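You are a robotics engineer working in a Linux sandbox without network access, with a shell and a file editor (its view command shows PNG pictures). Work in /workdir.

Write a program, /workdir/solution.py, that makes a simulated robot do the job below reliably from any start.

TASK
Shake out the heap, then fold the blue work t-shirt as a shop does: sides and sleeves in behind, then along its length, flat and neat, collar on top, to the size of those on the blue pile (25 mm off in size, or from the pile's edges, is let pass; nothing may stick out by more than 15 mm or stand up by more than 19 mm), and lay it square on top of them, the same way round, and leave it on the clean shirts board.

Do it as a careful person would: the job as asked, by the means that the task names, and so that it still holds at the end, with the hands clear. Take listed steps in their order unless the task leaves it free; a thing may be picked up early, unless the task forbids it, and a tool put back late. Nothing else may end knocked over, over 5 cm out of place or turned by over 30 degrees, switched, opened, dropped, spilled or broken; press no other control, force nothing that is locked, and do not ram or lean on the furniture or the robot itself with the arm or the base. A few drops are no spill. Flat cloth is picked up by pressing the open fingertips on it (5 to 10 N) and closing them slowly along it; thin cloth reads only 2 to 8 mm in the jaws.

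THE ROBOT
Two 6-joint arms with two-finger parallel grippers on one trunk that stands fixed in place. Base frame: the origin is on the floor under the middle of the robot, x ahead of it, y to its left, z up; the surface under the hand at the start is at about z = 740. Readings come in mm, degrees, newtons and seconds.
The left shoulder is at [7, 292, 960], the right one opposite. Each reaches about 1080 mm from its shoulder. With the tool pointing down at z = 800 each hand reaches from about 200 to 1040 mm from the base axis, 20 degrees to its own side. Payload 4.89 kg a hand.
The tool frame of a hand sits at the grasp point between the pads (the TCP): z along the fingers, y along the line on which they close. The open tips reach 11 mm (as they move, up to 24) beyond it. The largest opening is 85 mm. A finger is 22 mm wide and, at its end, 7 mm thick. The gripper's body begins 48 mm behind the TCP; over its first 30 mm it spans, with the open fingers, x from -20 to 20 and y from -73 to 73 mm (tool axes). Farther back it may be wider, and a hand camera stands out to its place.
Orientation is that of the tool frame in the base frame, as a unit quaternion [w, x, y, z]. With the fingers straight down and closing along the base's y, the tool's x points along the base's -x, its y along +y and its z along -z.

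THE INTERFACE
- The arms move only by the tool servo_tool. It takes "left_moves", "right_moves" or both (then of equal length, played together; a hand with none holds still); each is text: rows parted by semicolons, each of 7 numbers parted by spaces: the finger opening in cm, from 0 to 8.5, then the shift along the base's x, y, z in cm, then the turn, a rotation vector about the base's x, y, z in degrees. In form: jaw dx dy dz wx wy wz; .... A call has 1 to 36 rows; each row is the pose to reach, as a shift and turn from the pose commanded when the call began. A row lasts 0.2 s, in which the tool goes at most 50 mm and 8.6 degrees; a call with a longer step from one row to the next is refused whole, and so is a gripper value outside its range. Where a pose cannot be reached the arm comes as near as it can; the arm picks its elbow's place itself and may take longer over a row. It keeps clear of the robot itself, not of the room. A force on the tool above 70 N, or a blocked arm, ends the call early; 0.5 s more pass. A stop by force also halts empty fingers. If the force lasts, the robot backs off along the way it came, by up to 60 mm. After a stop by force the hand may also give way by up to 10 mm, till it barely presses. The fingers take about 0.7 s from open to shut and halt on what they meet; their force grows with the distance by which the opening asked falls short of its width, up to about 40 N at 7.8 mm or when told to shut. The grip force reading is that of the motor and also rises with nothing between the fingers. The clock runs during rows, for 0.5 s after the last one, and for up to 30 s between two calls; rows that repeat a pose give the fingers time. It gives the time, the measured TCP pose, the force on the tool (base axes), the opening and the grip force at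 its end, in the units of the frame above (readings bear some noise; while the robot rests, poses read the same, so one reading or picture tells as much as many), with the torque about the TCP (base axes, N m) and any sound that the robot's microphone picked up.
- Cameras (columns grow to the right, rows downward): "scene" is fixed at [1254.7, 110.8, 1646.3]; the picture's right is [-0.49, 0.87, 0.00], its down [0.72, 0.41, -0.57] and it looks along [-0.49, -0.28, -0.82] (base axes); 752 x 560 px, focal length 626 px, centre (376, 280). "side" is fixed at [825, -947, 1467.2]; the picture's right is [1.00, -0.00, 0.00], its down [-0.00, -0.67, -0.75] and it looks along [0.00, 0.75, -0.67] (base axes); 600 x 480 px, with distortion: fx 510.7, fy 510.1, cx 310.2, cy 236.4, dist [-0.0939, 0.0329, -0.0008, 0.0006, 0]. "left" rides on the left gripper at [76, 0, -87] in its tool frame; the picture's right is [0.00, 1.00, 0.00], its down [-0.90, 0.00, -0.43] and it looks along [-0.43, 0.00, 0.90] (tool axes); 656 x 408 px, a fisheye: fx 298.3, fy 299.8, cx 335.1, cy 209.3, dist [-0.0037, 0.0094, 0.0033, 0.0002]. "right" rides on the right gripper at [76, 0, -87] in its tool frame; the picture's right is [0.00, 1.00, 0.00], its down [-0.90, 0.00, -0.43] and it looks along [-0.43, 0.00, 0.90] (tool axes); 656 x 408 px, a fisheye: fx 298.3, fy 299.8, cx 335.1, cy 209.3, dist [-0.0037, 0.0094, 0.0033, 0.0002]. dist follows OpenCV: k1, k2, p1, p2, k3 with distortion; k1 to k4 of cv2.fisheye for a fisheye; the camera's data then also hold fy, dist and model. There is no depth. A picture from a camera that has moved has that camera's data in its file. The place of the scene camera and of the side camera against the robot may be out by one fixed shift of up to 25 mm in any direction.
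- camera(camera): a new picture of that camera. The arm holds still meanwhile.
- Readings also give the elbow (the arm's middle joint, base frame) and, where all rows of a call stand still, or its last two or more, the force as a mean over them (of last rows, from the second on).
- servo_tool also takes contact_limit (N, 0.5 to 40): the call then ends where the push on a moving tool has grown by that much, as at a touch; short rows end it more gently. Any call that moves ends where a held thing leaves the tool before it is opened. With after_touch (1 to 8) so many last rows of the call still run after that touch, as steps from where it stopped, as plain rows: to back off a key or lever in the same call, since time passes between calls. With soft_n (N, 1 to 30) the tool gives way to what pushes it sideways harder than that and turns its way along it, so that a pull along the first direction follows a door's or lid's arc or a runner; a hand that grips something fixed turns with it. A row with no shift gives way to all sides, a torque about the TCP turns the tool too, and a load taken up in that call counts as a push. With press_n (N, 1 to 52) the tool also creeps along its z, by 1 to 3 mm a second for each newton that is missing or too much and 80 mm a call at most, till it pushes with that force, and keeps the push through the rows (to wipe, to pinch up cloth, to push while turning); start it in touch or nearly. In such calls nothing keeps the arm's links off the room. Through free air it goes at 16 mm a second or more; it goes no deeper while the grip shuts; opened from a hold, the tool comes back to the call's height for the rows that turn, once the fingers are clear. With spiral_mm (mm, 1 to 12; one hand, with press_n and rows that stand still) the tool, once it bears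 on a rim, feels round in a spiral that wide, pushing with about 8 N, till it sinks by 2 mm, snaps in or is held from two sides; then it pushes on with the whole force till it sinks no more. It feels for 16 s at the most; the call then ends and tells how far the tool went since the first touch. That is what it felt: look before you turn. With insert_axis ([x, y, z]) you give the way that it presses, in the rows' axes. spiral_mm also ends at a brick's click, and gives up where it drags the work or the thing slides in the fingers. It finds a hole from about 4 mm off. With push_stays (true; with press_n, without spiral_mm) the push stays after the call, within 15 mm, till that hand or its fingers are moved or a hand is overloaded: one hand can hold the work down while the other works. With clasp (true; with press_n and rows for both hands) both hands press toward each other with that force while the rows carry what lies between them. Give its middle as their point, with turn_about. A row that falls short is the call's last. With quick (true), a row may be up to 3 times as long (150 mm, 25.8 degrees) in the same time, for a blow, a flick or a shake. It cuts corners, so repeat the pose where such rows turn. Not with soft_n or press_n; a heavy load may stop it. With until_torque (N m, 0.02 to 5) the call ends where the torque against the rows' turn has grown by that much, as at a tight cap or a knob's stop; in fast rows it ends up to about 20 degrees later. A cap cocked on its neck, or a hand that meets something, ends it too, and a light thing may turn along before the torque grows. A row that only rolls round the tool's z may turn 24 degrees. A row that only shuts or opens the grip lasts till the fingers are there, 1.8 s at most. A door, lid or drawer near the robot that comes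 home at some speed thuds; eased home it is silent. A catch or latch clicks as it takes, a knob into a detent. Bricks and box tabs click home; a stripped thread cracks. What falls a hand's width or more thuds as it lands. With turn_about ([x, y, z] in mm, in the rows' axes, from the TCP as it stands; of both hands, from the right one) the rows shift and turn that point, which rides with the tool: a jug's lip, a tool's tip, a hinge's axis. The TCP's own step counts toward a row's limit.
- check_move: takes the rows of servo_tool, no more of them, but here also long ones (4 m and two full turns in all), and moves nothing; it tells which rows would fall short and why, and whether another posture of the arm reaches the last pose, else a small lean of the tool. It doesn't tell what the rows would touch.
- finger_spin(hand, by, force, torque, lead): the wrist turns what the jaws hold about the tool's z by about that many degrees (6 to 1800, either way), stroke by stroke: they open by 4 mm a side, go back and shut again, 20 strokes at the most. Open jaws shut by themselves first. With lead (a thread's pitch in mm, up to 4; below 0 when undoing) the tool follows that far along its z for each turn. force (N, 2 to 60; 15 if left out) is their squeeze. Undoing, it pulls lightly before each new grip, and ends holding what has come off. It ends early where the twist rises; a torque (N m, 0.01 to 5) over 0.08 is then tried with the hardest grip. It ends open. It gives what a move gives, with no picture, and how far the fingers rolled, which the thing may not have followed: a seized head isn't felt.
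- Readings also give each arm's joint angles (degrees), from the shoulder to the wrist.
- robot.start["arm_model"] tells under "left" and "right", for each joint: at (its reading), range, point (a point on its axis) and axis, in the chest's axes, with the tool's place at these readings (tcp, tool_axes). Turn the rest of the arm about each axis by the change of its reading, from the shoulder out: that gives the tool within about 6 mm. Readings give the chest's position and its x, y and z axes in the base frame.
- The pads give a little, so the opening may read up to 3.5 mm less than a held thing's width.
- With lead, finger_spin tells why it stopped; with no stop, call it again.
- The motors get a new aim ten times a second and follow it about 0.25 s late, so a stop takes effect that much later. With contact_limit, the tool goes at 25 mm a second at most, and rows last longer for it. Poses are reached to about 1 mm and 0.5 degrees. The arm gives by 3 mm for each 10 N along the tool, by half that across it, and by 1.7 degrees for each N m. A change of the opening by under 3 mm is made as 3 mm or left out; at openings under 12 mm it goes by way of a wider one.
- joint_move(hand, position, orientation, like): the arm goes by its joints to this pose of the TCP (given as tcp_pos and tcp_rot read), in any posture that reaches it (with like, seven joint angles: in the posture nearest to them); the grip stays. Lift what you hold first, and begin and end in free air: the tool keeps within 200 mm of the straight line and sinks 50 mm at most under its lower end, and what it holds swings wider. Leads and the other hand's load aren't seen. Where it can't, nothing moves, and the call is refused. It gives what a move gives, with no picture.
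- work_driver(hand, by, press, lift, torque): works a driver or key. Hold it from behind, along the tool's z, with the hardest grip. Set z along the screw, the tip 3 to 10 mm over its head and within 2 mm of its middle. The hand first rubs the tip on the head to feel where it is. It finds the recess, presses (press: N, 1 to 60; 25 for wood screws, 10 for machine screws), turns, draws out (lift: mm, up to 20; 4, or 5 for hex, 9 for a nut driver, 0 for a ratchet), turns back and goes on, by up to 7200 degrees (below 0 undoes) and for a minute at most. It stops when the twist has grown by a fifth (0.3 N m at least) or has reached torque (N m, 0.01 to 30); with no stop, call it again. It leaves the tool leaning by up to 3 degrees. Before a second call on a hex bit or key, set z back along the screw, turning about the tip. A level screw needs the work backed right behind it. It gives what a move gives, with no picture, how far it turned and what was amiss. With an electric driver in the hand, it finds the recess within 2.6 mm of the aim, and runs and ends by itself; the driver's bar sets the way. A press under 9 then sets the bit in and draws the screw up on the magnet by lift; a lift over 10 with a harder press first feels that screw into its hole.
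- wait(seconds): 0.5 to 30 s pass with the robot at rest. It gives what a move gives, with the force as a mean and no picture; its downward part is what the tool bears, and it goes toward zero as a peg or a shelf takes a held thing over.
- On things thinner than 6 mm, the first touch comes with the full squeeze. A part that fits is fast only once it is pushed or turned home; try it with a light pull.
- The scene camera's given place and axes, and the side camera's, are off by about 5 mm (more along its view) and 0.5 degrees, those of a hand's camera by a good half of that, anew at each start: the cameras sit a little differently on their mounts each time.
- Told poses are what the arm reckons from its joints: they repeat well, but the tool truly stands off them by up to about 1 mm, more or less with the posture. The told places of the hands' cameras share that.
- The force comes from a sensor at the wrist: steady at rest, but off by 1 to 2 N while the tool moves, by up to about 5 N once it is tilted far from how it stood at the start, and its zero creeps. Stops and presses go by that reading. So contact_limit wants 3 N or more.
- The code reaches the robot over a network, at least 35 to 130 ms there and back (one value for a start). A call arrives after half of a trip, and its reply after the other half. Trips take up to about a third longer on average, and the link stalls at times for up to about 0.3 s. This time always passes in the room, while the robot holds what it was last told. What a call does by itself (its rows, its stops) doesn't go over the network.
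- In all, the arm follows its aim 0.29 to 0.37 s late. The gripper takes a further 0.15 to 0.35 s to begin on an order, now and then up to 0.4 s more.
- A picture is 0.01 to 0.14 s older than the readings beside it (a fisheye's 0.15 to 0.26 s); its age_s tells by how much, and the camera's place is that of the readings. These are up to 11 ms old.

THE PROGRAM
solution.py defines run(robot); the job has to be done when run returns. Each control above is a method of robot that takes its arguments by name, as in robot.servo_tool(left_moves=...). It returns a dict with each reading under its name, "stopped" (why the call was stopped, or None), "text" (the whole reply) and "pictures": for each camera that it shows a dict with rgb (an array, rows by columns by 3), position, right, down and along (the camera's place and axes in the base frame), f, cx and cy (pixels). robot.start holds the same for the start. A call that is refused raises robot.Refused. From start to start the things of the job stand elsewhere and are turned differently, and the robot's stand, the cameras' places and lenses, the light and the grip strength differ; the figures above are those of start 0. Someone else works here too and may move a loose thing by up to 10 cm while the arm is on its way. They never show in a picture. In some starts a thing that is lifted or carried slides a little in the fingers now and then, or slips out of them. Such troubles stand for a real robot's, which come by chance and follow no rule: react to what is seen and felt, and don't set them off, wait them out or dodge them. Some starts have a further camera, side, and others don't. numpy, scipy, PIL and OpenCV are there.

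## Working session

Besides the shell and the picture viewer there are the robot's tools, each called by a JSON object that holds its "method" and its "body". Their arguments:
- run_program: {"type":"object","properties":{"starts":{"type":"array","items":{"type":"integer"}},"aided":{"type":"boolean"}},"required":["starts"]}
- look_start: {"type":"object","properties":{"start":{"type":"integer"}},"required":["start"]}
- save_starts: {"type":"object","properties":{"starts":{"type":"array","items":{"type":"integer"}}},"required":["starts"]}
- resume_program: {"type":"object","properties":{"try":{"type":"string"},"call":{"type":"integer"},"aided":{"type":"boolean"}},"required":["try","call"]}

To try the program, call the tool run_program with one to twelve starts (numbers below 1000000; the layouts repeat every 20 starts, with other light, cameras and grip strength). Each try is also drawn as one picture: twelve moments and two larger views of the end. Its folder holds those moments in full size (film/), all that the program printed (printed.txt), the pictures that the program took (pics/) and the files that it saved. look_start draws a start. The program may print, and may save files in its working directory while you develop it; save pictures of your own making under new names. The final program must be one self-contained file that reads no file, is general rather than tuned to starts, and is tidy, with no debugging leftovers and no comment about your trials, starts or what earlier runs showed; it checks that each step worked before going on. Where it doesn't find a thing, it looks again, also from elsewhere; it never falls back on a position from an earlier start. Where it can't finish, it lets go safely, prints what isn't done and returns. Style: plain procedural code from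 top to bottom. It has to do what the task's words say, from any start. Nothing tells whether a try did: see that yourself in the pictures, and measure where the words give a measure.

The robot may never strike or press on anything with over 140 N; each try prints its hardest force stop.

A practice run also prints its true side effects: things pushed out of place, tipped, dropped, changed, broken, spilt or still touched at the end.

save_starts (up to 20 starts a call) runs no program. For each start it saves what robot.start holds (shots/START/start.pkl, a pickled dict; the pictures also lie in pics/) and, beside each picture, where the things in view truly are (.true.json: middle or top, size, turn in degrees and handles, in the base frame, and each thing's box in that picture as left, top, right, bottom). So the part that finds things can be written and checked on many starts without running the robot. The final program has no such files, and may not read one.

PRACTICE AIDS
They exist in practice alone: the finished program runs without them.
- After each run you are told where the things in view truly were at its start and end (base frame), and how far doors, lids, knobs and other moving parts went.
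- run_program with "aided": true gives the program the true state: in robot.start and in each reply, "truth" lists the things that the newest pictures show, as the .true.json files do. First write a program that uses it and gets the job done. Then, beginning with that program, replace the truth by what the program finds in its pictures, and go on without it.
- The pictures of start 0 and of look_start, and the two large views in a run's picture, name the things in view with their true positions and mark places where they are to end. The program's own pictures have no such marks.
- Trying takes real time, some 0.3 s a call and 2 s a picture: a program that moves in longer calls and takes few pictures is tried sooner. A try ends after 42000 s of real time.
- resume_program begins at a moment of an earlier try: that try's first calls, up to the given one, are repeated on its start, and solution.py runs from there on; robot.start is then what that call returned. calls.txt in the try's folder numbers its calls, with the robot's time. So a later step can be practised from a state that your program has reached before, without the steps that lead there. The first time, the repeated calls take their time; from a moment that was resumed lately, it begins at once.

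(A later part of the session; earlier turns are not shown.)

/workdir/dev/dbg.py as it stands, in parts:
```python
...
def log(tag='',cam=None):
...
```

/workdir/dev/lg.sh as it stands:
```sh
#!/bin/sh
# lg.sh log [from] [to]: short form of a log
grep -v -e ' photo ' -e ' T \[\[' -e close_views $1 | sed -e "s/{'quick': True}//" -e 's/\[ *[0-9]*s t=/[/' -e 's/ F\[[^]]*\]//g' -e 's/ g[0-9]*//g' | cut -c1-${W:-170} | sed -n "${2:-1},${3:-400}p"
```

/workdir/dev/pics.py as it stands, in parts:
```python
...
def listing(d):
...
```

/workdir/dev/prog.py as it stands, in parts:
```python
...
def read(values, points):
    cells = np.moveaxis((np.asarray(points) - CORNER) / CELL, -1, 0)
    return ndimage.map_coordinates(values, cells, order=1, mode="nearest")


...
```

View /workdir/v/a.png

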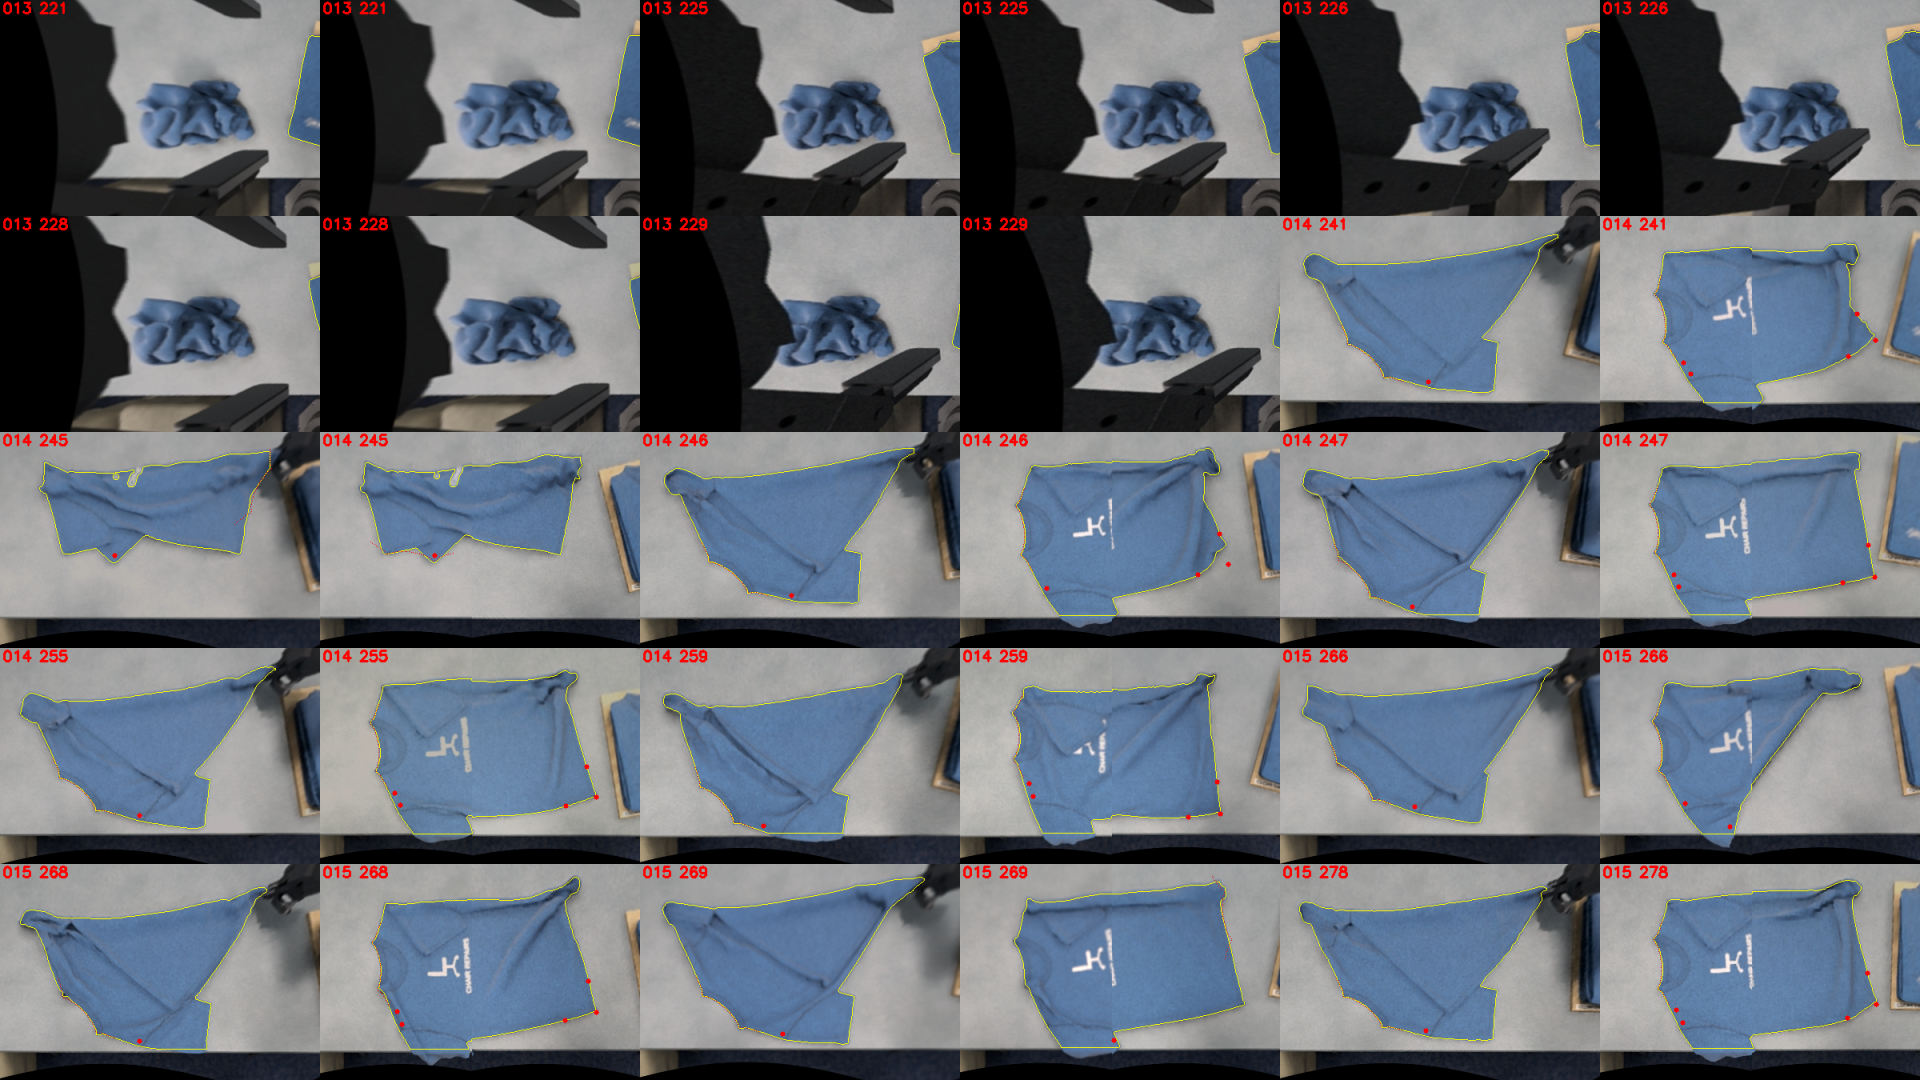

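View /workdir/v/b.png

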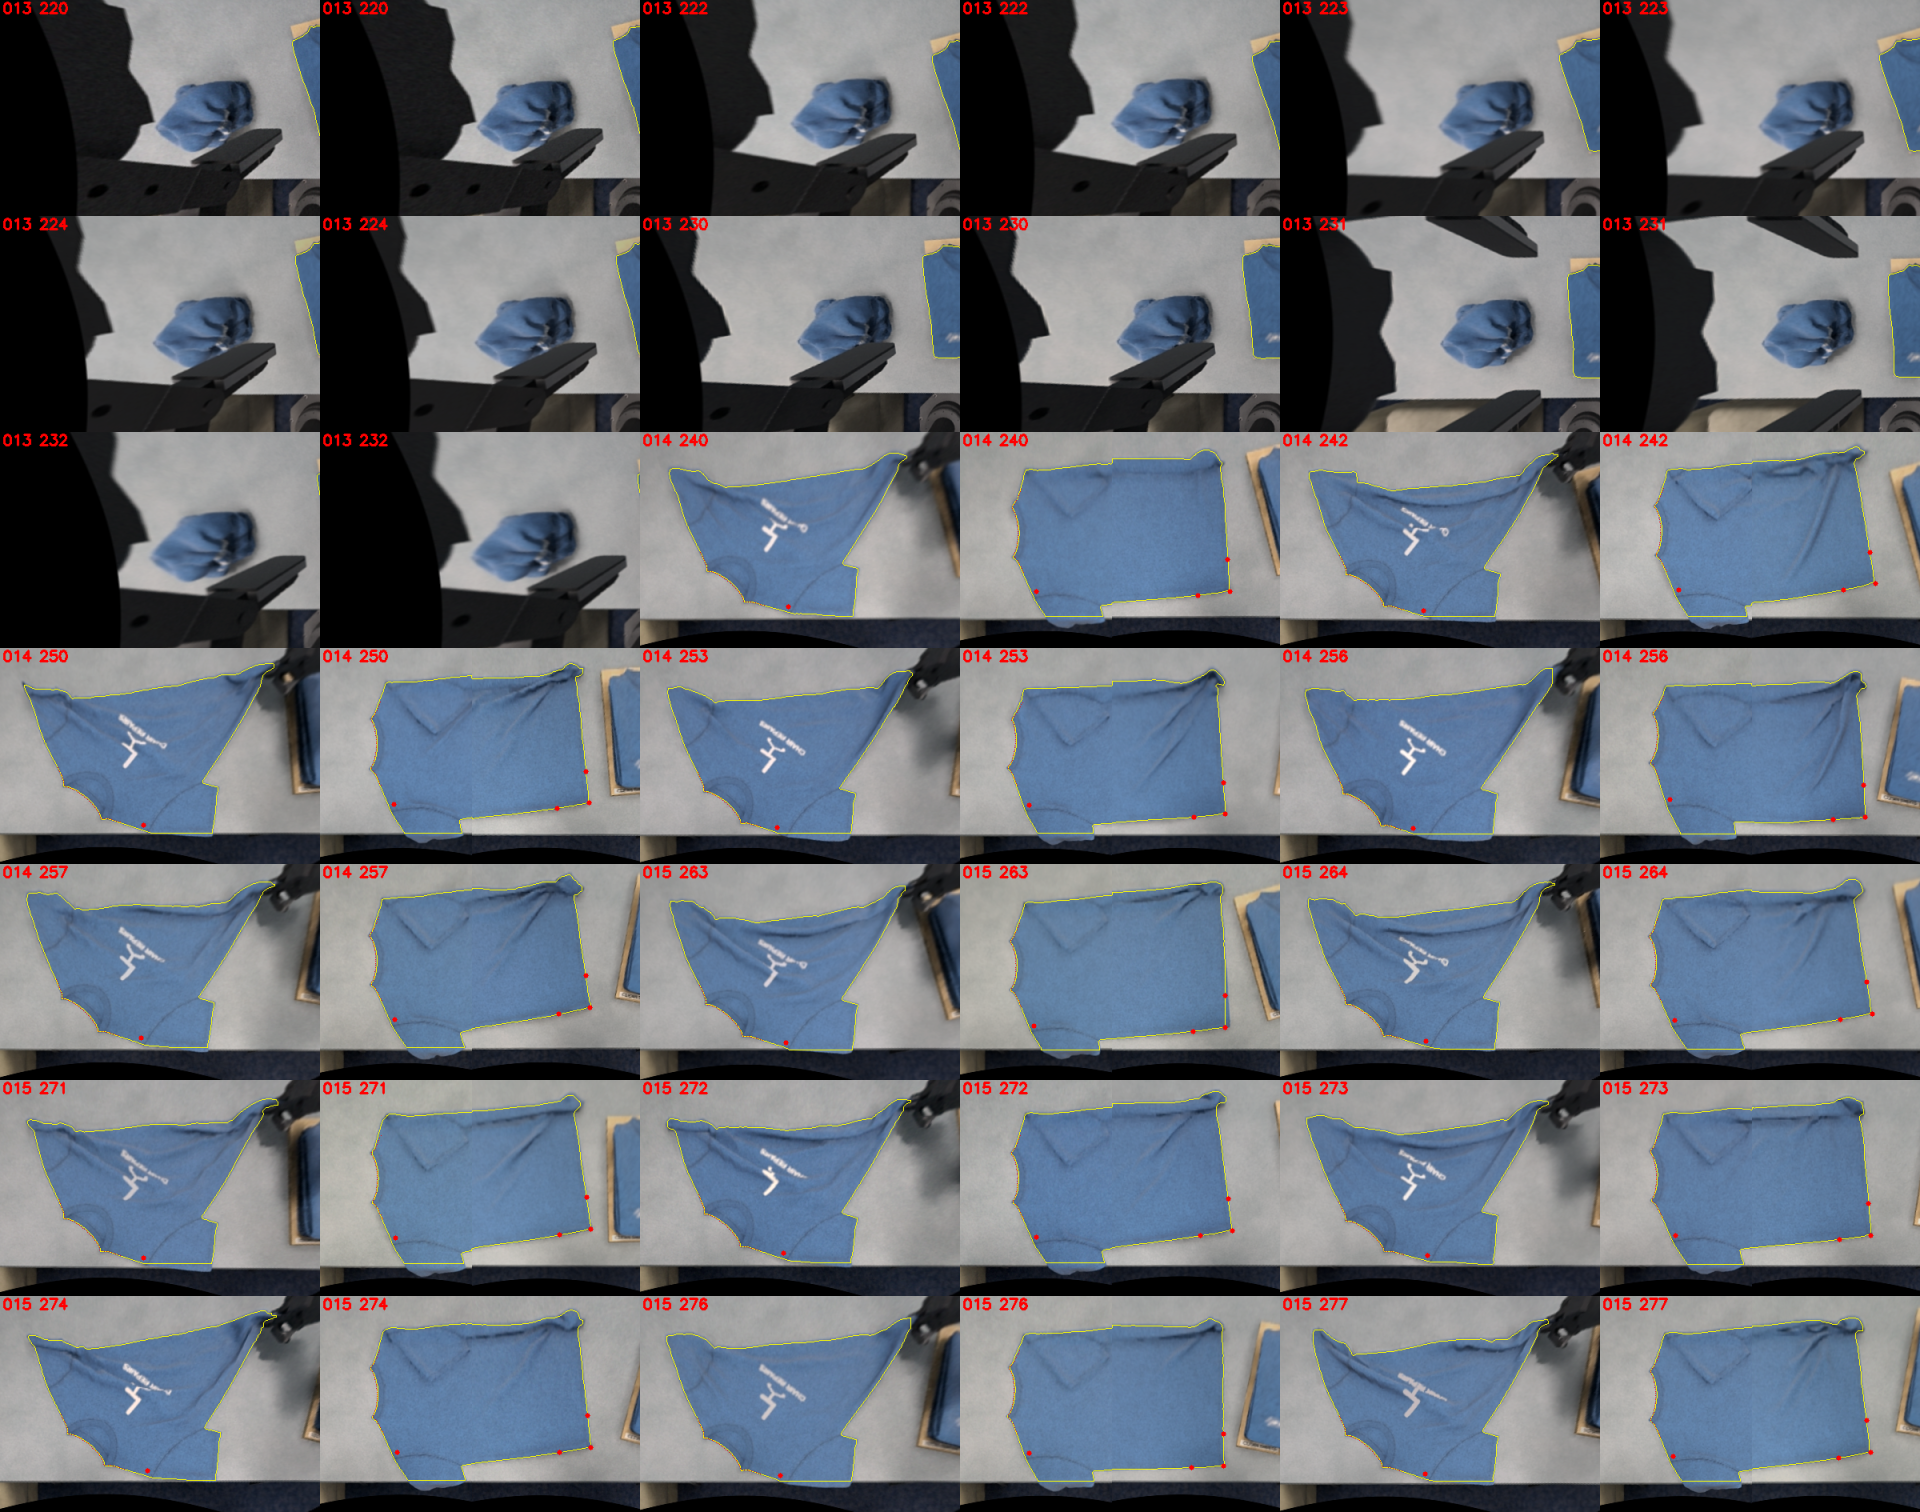

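```bash
cd /workdir; W=230 sh dev/lg.sh runs/015_start266/log.txt | awk '/^ 8[5-9] |^ 9[0-9] |^10[0-1] |SETB|collar/' | tail -22; grep -E "^ *(9[0-5]) \[" runs/015_start266/log.txt | cut -c1-330; for k in 263 264 268 269 271 272 273 274 276 277; do grep "strip near" runs/015_start$k/log.txt | tail -1 | python3 -c "
import sys,re,json,numpy as np
l=sys.stdin.read(); n,f=[np.array(json.loads(x)) for x in re.findall(r'\[.*?\]',l)]
print($k,'mid',((n+f)/2)[::4].round().astype(int),'w',(f-n)[::4])"; done
```

```text
      collar [848. 196. -84.] error 3.19
      collar [759. 474. -45.] error 1.24
      collar [868. 531. -83.] error 1.29
 85 [175.3] spread_further>lay_down>move  l:[1013,541,31,-90,11,1] w4.8 r:[1054,-90,30,90,33,11] w3.2
 86 [177.6] fold_lengthwise>spread_further>let_go  l:[1004,540,74,-90,11,1] w39.6 r:[1053,-91,30,90,33,11] w3.2
 87 [180.4] spread_further>see_shirt>move  l:[607,380,440,0,20,0] w85.2 r:[1054,-90,30,90,33,11] w3.2
      collar [711. 448. -47.] error 2.08
 89 [183.3] spread_further>pinch>move  l:[626,261,3,-47,0,0] w35.6 r:[1054,-90,30,90,33,11] w3.2
 90 [186.1] spread_further>pinch>work_jaws {'press_n': 7} l:[628,261,2,-47,0,0] w12.0 r:[1054,-90,30,90,33,11] w3.2
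 91 [193.1] fold_lengthwise>spread_further>pinch  l:[627,261,3,-47,0,0] w4.4 r:[1054,-90,30,90,33,11] w3.2
 92 [197.5] spread_further>upend>move  l:[657,170,879,-45,51,-22] w0.0 r:[658,-15,340,90,0,60] w3.2 stopped in row 16 (left hand): the held thing left the tool; the commanded pose is now the measured one
 93 [199.1] spread_further>upend>move  l:[657,170,880,-45,52,-22] w0.0 r:[658,-15,340,90,0,60] w3.2
 94 [202.1] spread_further>upend>shake  l:[658,170,879,-45,52,-22] w0.0 r:[657,-15,340,90,0,60] w3.2
      SETBACK the left hand lost the cloth
 95 [204.7] clear_away>put_down>let_go  l:[604,193,918,-45,52,-22] w85.2 r:[657,-15,340,90,0,60] w3.2
 96 [207.7] clear_away>put_down>move  l:[607,560,441,0,20,0] w85.2 r:[657,-15,340,90,0,60] w3.2
 97 [212.1] clear_away>put_down>move  l:[607,560,440,0,20,0] w85.2 r:[808,230,119,45,15,13] w3.2
 98 [214.7] clear_away>put_down>let_go  l:[607,560,441,0,20,0] w85.2 r:[789,214,186,45,15,13] w85.2
 99 [217.7] clear_away>put_down>move  l:[607,560,440,0,20,0] w85.2 r:[607,-240,439,0,20,0] w85.2
100 [219.7] spread_further>see_shirt>move  l:[607,450,440,0,20,0] w85.2 r:[607,20,440,0,20,0] w85.2
      collar [700. 120.  92.] error 4.94
      collar [1002.  -53.   57.] error 5.16
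 90 [ 5922s t=186.1] spread_further>pinch>work_jaws {'press_n': 7} l:[628,261,2,-47,0,0] F[1.0,-0.1,8.4] w12.0 g3 r:[1054,-90,30,90,33,11] F[-0.6,1.2,1.0] w3.2 g20
 91 [ 6206s t=193.1] fold_lengthwise>spread_further>pinch  l:[627,261,3,-47,0,0] F[1.2,-0.4,2.1] w4.4 g5 r:[1054,-90,30,90,33,11] F[-0.5,1.5,1.2] w3.2 g20
 92 [ 6353s t=197.5] spread_further>upend>move {'quick': True} l:[657,170,879,-45,51,-22] F[-0.4,-0.4,-0.2] w0.0 g16 r:[658,-15,340,90,0,60] F[-1.4,0.5,0.5] w3.2 g20 stopped in row 16 (left hand): the held thing left the tool; the commanded pose is now the measured one
 93 [ 6401s t=199.1] spread_further>upend>move {'quick': True} l:[657,170,880,-45,52,-22] F[0.2,-0.2,-0.3] w0.0 g17 r:[658,-15,340,90,0,60] F[-1.1,0.2,0.8] w3.2 g21
 94 [ 6494s t=202.1] spread_further>upend>shake {'quick': True} l:[658,170,879,-45,52,-22] F[0.2,-0.8,-0.5] w0.0 g17 r:[657,-15,340,90,0,60] F[-1.6,-0.2,0.6] w3.2 g21
 95 [ 6576s t=204.7] clear_away>put_down>let_go  l:[604,193,918,-45,52,-22] F[0.6,-0.9,-0.6] w85.2 g0 r:[657,-15,340,90,0,60] F[-1.7,-0.2,0.6] w3.2 g20
263 mid [-2  2  5  7  6  4  4  4  4  2] w [273 275 270 268 270 271 265 264 261 257]
264 mid [ 2  3 10 14 13 12 10  8  6  5] w [291 284 279 279 276 271 267 261 253 248]
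268 mid [ 2  3  8 11 12 14 12  9  6  2] w [285 280 280 276 273 264 263 260 255 250]
269 mid [ 0  5 10 14 16 12  8  8  6  6] w [290 290 287 284 286 279 273 258 254 251]
271 mid [4 6 8 8 6 8 6 5 3 5] w [287 289 283 278 273 268 263 258 256 248]
272 mid [1 2 5 8 6 5 4 3 4 4] w [276 280 278 274 271 274 271 268 262 261]
273 mid [0 1 5 7 6 7 6 6 4 2] w [270 268 264 260 263 266 262 257 255 255]
274 mid [-3  0  4  5  2 -1 -2 -1  4  2] w [280 287 283 280 277 278 275 268 258 255]
276 mid [1 1 6 7 6 8 6 4 4 2] w [286 278 272 268 263 265 267 256 259 255]
277 mid [-2  1  4  6  6  6  4  4  3  0] w [275 270 267 265 265 266 265 259 252 247]
```

```bash
cd /workdir; python3 - <<'E'
import sys; sys.path.insert(0,'dev'); from pics import *
for k in (266,278,268):
    L=listing(f'runs/015_start{k}'); print(k,[(n,w.split('>')[-2:],f[-14:]) for n,w,f in L if 'scene' in f or 'side' in f][:14])
E
```

```text
266 [(41, ['lay_down', 'shake'], '/052_scene.png'), (51, ['upend', 'shake'], '/067_scene.png'), (54, ['lay_down', 'shake'], '/071_scene.png'), (84, ['lay_down', 'shake'], '/109_scene.png'), (145, ['lay_down', 'shake'], '/180_scene.png')]
278 [(41, ['lay_down', 'shake'], '/053_scene.png'), (51, ['upend', 'shake'], '/067_scene.png'), (54, ['lay_down', 'shake'], '/070_scene.png'), (66, ['fold_sides', 'move'], '/085_scene.png'), (67, ['fold_sides', 'move'], 's/086_side.png'), (81, ['lay_down', 'shake'], '/103_scene.png'), (92, ['lay_down', 'shake'], '/116_scene.png'), (103, ['lay_down', 'shake'], '/129_scene.png'), (114, ['lay_down', 'shake'], '/142_scene.png'), (136, ['lay_down', 'shake'], '/167_scene.png')]
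268 [(41, ['lay_down', 'shake'], '/052_scene.png'), (51, ['upend', 'shake'], '/066_scene.png'), (54, ['lay_down', 'shake'], '/070_scene.png'), (66, ['fold_sides', 'move'], '/086_scene.png'), (67, ['fold_sides', 'move'], 's/087_side.png'), (106, ['fold_onto_pile', 'move'], '/134_scene.png'), (107, ['fold_onto_pile', 'move'], 's/135_side.png'), (109, ['fold_onto_pile', 'move'], '/137_scene.png'), (110, ['fold_onto_pile', 'move'], 's/138_side.png'), (112, ['fold_onto_pile', 'move'], '/140_scene.png'), (113, ['fold_onto_pile', 'move'], 's/141_side.png'), (124, ['close_views', 'move'], '/153_scene.png'), (136, ['close_views', 'move'], '/166_scene.png'), (148, ['close_views', 'move'], '/178_scene.png')]
```

```bash
cd /workdir; cat > /tmp/g.py <<'E'
import re,glob,sys,numpy as np
pat=re.compile(r'\s*(\d+) \[\s*(\d+)s t=(\S+)\] (\S+) (.*?)l:(\S+) F(\S+) w(\S+) g(\S+) r:(\S+) F(\S+) w(\S+) g(\S+)(.*)')
for d in sorted(glob.glob(sys.argv[1])):
    R=[m for m in map(pat.match,open(d+'/log.txt')) if m]; out=[]
    for hi,h in((8,'L'),(12,'R')):
        i=1
        while i<len(R):
            w,g=float(R[i][hi]),float(R[i][hi+1])
            if 0.8<w<9 and float(R[i-1][hi])>9:
                j=i
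                while j<len(R) and 0.8<float(R[j][hi])<9: j+=1
                lost=j<len(R) and float(R[j][hi])<=0.8
                who='P' if R[i][4].endswith('pinch') else 'A'
                out.append((int(R[i][1]),f"{h}{who}{float(R[i][3])-float(R[i-1][3]):.0f}s:w{w}g{g:.0f}>{float(R[min(i+2,j-1)][hi+1]):.0f}>w{float(R[j-1][hi])}g{float(R[j-1][hi+1]):.0f}"+(' LOST@'+R[j][4].split('>')[-2] if lost else ''))); i=j
            i+=1
    print(d[5:8],d[-3:],*[o for _,o in sorted(out)])
E
python3 /tmp/g.py 'runs/015_*'; python3 /tmp/g.py 'runs/01[1-4]_*' | grep -o '[^ ]* LOST[^ ]*'
```

```text
015 263 RA4s:w5.0g28>28>w4.3g28 LA3s:w2.3g27>28>w2.3g28 RA7s:w5.0g6>6>w5.0g6 LP7s:w5.3g4>3>w5.0g3 LP7s:w4.0g5>5>w4.0g5 RP7s:w4.0g10>11>w4.0g10 LP8s:w4.3g7>6>w4.0g6 RP8s:w4.0g11>11>w4.0g10 LP8s:w2.0g28>28>w2.0g28 RP8s:w3.6g28>27>w3.6g27
015 264 RA4s:w4.8g44>44>w4.3g44 LA4s:w2.4g44>44>w2.4g44 RA5s:w4.0g44>44>w3.6g44 LP3s:w3.1g44>44>w3.1g44 LP7s:w2.9g4>44>w1.9g44 RP7s:w2.4g12>11>w2.4g11 LP7s:w3.6g16>15>w3.6g15 RP7s:w3.6g44>44>w3.6g44 LP7s:w3.1g7>6>w3.1g6 RP7s:w3.6g12>11>w3.1g11
015 266 RA2s:w5.2g21>21>w4.4g20 LA5s:w2.4g21>21>w2.4g21 RA4s:w2.4g21>21>w2.4g21 LP7s:w4.4g6>5>w4.0g5 LP7s:w6.8g6>6>w4.8g21 RA4s:w3.2g21>21>w3.2g21 LP7s:w4.4g5>5>w4.4g5 LOST@upend RA2s:w2.0g21>21>w1.6g21 LA5s:w4.4g21>21>w4.4g21 RA3s:w3.6g21>21>w3.2g20 LA7s:w4.8g5>5>w4.8g5
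015 268 RA3s:w4.9g34>35>w4.5g35 LA4s:w2.4g34>33>w2.4g33 RA4s:w3.1g35>35>w3.1g34 LP3s:w2.4g35>35>w2.4g35 LP3s:w2.4g35>35>w2.4g35 RP3s:w3.5g34>34>w3.5g34 LP7s:w3.8g5>34>w2.4g34 RP7s:w3.1g12>11>w2.4g12
015 269 RA4s:w5.3g23>22>w4.9g23 LA7s:w3.0g5>4>w2.7g4 RA3s:w2.3g23>22>w2.3g22 LP7s:w3.0g2>2>w1.9g23 LP7s:w5.3g4>4>w4.9g3 RA3s:w2.3g23>23>w2.3g23 LP7s:w3.4g8>8>w3.4g7 RA4s:w2.7g22>23>w2.7g22 LP7s:w4.2g8>8>w4.2g7 LP7s:w2.3g5>5>w2.3g5 RP7s:w2.7g5>5>w2.3g5 LP3s:w3.4g24>23>w3.0g23 RP3s:w3.4g23>23>w3.4g23 LP7s:w2.7g5>5>w2.7g5 RP7s:w3.0g6>4>w2.3g4
015 271 RA3s:w5.5g16>16>w4.8g15 LA4s:w2.3g23>23>w2.3g23 RA7s:w3.7g9>9>w3.7g9 LP3s:w3.9g23>22>w3.9g23 LP7s:w4.4g23>22>w4.4g23 RP7s:w3.2g6>6>w2.8g6 LP4s:w3.7g22>23>w3.2g23 RP4s:w3.7g23>22>w3.7g23 LP7s:w2.3g8>8>w2.3g8 RP7s:w2.3g23>23>w2.3g23
015 272 RA3s:w4.5g36>36>w4.0g36 LA3s:w2.5g35>36>w2.5g36 RA4s:w4.0g35>35>w3.5g36 LP7s:w4.5g10>10>w4.0g10 LP7s:w3.5g36>36>w3.2g36 RP7s:w4.0g9>9>w4.0g9 LP7s:w4.5g8>8>w4.0g8 RP7s:w3.5g36>36>w3.2g36 LP7s:w3.2g6>5>w2.8g5 RP7s:w5.2g5>36>w3.5g36
015 273 RA4s:w4.4g37>36>w4.0g37 LA7s:w2.7g7>8>w2.7g8 RA5s:w3.6g37>37>w3.6g37 LP7s:w4.4g7>6>w4.0g6 LP7s:w3.1g36>37>w3.1g37 RP7s:w4.8g8>7>w4.4g6 LP7s:w4.4g8>6>w4.0g6 RP7s:w4.4g7>6>w4.4g6 LP3s:w2.1g36>36>w2.1g36 RP3s:w3.6g37>37>w3.6g37
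015 274 RA4s:w4.4g42>41>w4.4g41 LA4s:w2.5g41>42>w2.5g42 RA7s:w4.0g16>15>w4.0g15 LP7s:w4.0g12>12>w4.0g11 LP7s:w3.6g8>8>w3.6g8 RP7s:w4.0g6>7>w4.0g5 LP7s:w4.0g13>13>w4.0g12 RP7s:w3.2g41>42>w3.2g42 LP7s:w4.0g4>42>w2.1g42 RP7s:w4.4g5>42>w2.9g42
015 276 RA4s:w3.9g43>43>w3.9g43 LA6s:w2.7g9>9>w2.7g9 RA4s:w2.4g43>42>w2.4g43 LP3s:w3.6g43>43>w3.6g43 LP7s:w4.5g13>13>w4.5g13 RP7s:w3.6g11>12>w3.3g11 LP7s:w3.6g18>17>w3.3g17 RP7s:w4.5g10>10>w4.5g9 LP7s:w2.1g43>43>w2.1g43 RP7s:w3.3g43>43>w3.3g43
015 277 RA3s:w5.2g24>24>w4.4g24 LA5s:w2.4g24>24>w2.4g24 RA7s:w5.6g6>5>w5.6g5 LP3s:w3.6g24>24>w3.6g24 LP7s:w4.4g7>8>w4.0g8 RP7s:w4.0g7>8>w4.0g7 LP3s:w3.6g24>24>w3.6g24 RP3s:w3.6g24>24>w3.6g24 LP7s:w3.6g4>24>w2.4g24 RP7s:w6.0g9>23>w4.8g23
015 278 RA6s:w5.9g10>24>w4.9g24 LA7s:w3.2g6>6>w2.7g5 RA7s:w3.2g6>6>w3.2g6 LP3s:w4.1g25>24>w4.1g25 LP7s:w3.5g25>25>w3.5g25 RP7s:w2.7g12>11>w2.7g12 LP7s:w3.5g25>25>w3.5g25 RP7s:w4.1g5>4>w3.5g4 LP8s:w4.1g2>24>w2.4g25 RP8s:w4.3g4>3>w4.1g2 LP8s:w2.7g25>25>w2.7g25 RP8s:w4.1g8>6>w3.5g6 LP7s:w4.3g8>7>w4.1g7 RP7s:w3.5g3>25>w2.4g25 LP3s:w3.2g25>24>w3.2g25 RA5s:w4.3g25>25>w4.1g24 RP3s:w6.8g15>13>w6.8g13
LA9s:w7.2g4>4>w7.2g4 LOST@shake_out
LA10s:w8.0g4>4>w8.0g4 LOST@shake_out
LA6s:w2.0g3>3>w2.0g3 LOST@shake_out
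LA5s:w1.1g31>31>w1.1g31 LOST@lay_down
```

```bash
cd /workdir; sed -i "s/who='P' if R\[i\]\[4\].endswith('pinch') else 'A'/who='P' if 'pinch' in R[i][4] else 'A'/" /tmp/g.py; python3 /tmp/g.py 'runs/014_*' | cut -c1-330; for r in 011 012 013 014 015; do python3 /tmp/g.py "runs/${r}_*" > /tmp/g.txt; python3 - <<E
import re,numpy as np
for k in 'AP':
    s=[];t=[]
    for l in open('/tmp/g.txt'):
        G=[(m[0],float(m[1]),float(m[2]),float(m[3])) for m in re.findall(r'[LR]([AP])(\d+)s:w([\d.]+)g(\d+)',l)]
        if G: top=max(g[3] for g in G); s+=[g[3]>.8*top for g in G if g[0]==k]; t+=[g[1] for g in G if g[0]==k]
    print('$r',k,len(s),'strong',np.mean(s).round(2) if s else 0,'time',np.median(t) if t else 0)
E
done; sed -n '/^def pinch(/,/^# ---/p' dev/prog_014.py
```

```text
014 240 RA3s:w5.6g13>21>w4.4g21 LA4s:w2.3g21>22>w2.3g22 RA4s:w4.0g22>22>w4.0g22 LP7s:w6.8g3>22>w3.6g22 LP8s:w6.8g3>22>w4.4g22 RP8s:w6.0g2>22>w2.9g22 LP8s:w6.0g5>4>w4.8g2 RP8s:w2.0g21>22>w2.0g22 RP8s:w4.8g5>4>w4.4g4 LP8s:w6.8g2>20>w2.3g20 RP8s:w6.4g4>22>w3.2g22 RP9s:w7.5g5>3>w2.3g20 LA6s:w4.0g6>5>w4.0g5 RA6s:w2.9g7>8>w2.9g8 LA4s:
014 241 RA3s:w4.5g37>38>w3.8g38 LA4s:w2.4g38>38>w2.4g38 RA3s:w2.4g38>38>w2.4g37 LP4s:w3.5g38>38>w3.1g38 LP8s:w3.5g38>38>w3.1g38 RP8s:w6.3g10>9>w4.9g38 LP9s:w5.6g4>38>w3.5g38 RP9s:w3.1g38>38>w2.8g38 LP8s:w2.1g38>38>w2.1g38 RP8s:w5.9g4>38>w2.8g38 LP8s:w4.5g10>10>w3.8g8 RP8s:w6.3g7>4>w3.5g38 LP9s:w2.1g38>38>w2.1g38 RP9s:w5.2g5>38>w
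014 242 RA3s:w4.8g31>31>w4.4g31 LA3s:w2.2g31>31>w2.2g31 RA7s:w4.1g11>10>w4.1g10 LP8s:w5.2g3>31>w3.3g31 LP8s:w6.3g4>30>w3.7g31 RP8s:w2.2g31>31>w2.2g31 LP8s:w4.4g8>7>w4.1g7 RP8s:w5.9g4>31>w3.7g31 LP8s:w2.2g31>31>w2.2g31 RP8s:w6.3g4>30>w3.3g30 RP10s:w6.3g9>8>w4.4g30 LA6s:w4.4g9>8>w4.4g8 RA7s:w3.3g13>13>w3.3g13 LA4s:w3.7g31>31>w3.3g
014 245 RA6s:w4.8g13>12>w4.4g12 LA4s:w4.8g9>8>w2.0g41 RA5s:w2.8g40>40>w2.8g40
014 246 RA3s:w4.8g28>28>w4.4g28 LA4s:w2.8g24>24>w2.4g24 RA3s:w2.4g29>29>w2.4g29 LP8s:w6.4g4>29>w3.2g28 LP8s:w6.0g3>29>w3.2g28 RP8s:w3.6g29>29>w3.6g29 LP8s:w5.6g4>29>w2.0g28 RP8s:w3.6g29>29>w3.2g29 LP10s:w4.0g9>10>w4.0g9 RP10s:w6.0g3>29>w3.6g29 LP14s:w2.0g29>29>w2.0g29 RP14s:w7.6g8>4>w6.8g4 RP5s:w4.4g29>29>w4.0g29
014 247 RA6s:w6.0g14>14>w4.8g31 LA4s:w2.4g31>30>w2.4g31 RA4s:w2.4g30>31>w2.4g31 LP8s:w5.6g4>31>w3.2g31 LP10s:w3.6g30>30>w3.6g31 RP10s:w5.2g4>4>w4.8g4 LP9s:w4.4g4>31>w2.0g31 RP9s:w6.4g6>31>w3.2g31
014 250 RA3s:w4.4g29>30>w3.9g30 LA3s:w2.3g30>30>w2.3g30 RA5s:w3.7g30>30>w3.7g30 LP4s:w3.7g30>30>w3.7g30
014 253 RA3s:w5.6g19>18>w4.9g17 LA6s:w2.8g6>6>w2.8g6 RA4s:w3.5g28>28>w3.5g28 LP9s:w3.5g28>28>w3.5g28 LP5s:w3.1g28>28>w3.1g28 RP5s:w2.4g28>28>w2.4g28 LP9s:w4.9g8>8>w4.5g6 RP9s:w6.3g2>28>w2.8g27 LP8s:w6.3g4>28>w2.4g28 RP8s:w6.6g3>24>w2.4g24
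014 255 RA3s:w4.1g42>41>w3.5g42 LA4s:w1.9g30>31>w1.9g30 RA7s:w2.7g5>5>w2.7g5 LP4s:w3.2g42>42>w3.2g42 LP12s:w4.9g7>7>w4.3g6 RP12s:w3.2g41>42>w3.2g42 LP4s:w2.4g40>40>w1.9g40 RP4s:w1.9g41>42>w1.9g42 RP6s:w1.9g40>40>w1.9g40 LA6s:w3.2g9>8>w2.7g8 RA3s:w1.6g42>42>w1.6g42 LA7s:w5.9g6>6>w5.9g5 RP3s:w3.5g42>42>w3.5g42 LA7s:w4.3g10>10>w4.3
014 256 RA4s:w5.2g28>27>w4.4g27 LA3s:w2.4g28>27>w2.4g28 RA7s:w3.6g8>8>w3.6g8 LP8s:w6.0g4>28>w3.6g28 LP10s:w2.0g26>27>w2.0g27 RP10s:w3.2g28>28>w3.2g28 LP10s:w4.0g11>10>w3.6g10 RP10s:w8.0g5>27>w4.4g28 LP13s:w2.0g28>28>w2.4g28 RP13s:w2.8g28>28>w2.8g28
014 257 RA4s:w4.1g36>37>w4.1g37 LA3s:w2.4g37>37>w2.4g37 RA4s:w3.2g37>36>w2.8g36 LP3s:w3.6g36>37>w3.2g37 LP3s:w2.0g35>35>w2.0g35 RP3s:w2.0g36>37>w2.0g37 LP10s:w4.1g14>14>w3.6g13 RP10s:w6.4g10>10>w4.8g36 LP8s:w5.2g5>36>w2.0g36 RP8s:w2.4g37>37>w2.0g37 RP6s:w4.3g36>38>w4.1g37
014 259 RA3s:w4.8g39>39>w4.8g38 LA4s:w2.4g39>39>w2.4g39 RA4s:w1.9g39>38>w1.6g38 LP12s:w6.1g6>39>w3.2g39 LP11s:w3.2g39>39>w2.9g38 RP11s:w3.5g39>39>w3.5g39 LP4s:w2.4g33>33>w2.4g33 RP4s:w2.4g38>39>w2.4g39
011 A 55 strong 0.75 time 4.0
011 P 38 strong 0.42 time 9.0
012 A 1 strong 1.0 time 3.0
012 P 0 strong 0 time 0
013 A 42 strong 0.74 time 4.0
013 P 57 strong 0.54 time 8.0
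014 A 56 strong 0.62 time 4.0
014 P 84 strong 0.45 time 8.0
015 A 44 strong 0.73 time 4.0
015 P 87 strong 0.36 time 7.0
def pinch(**grips):
    """Pinch flat cloth; each grip begins with a place and the heading of the ridge."""
    down = {hand: pinch_spot(hand, *grip) for hand, grip in grips.items()}
    move(70, **{hand: [changed(way, up * Z) for up in (80, 30, 8, 0)] for hand, way in down.items()})
    for _ in range(2):
        shares = np.r_[1, np.linspace(1, 0, 1 + round(max(way[6] for way in down.values()) / 6))]
        work_jaws({hand: way[6] * shares for hand, way in down.items()}, press_n=VAR.get("force", 7))
        send({hand: [(0, 0, 0, 0.7 * k, 0, 0, 0) for k in range(1, 6)] for hand in down})
        down = {hand: way for hand, way in down.items() if not holds(hand)}
        if not down:
            return
        move(**{hand: [changed(way, 15 * Z, jaw=0), changed(way, 16 * Z), changed(way, 17 * Z),
                       changed(way, 18 * Z), way] for hand, way in down.items()})
    raise Setback("the fingers did not catch the cloth")


# ---------------------------------------------------------------- seeing
```

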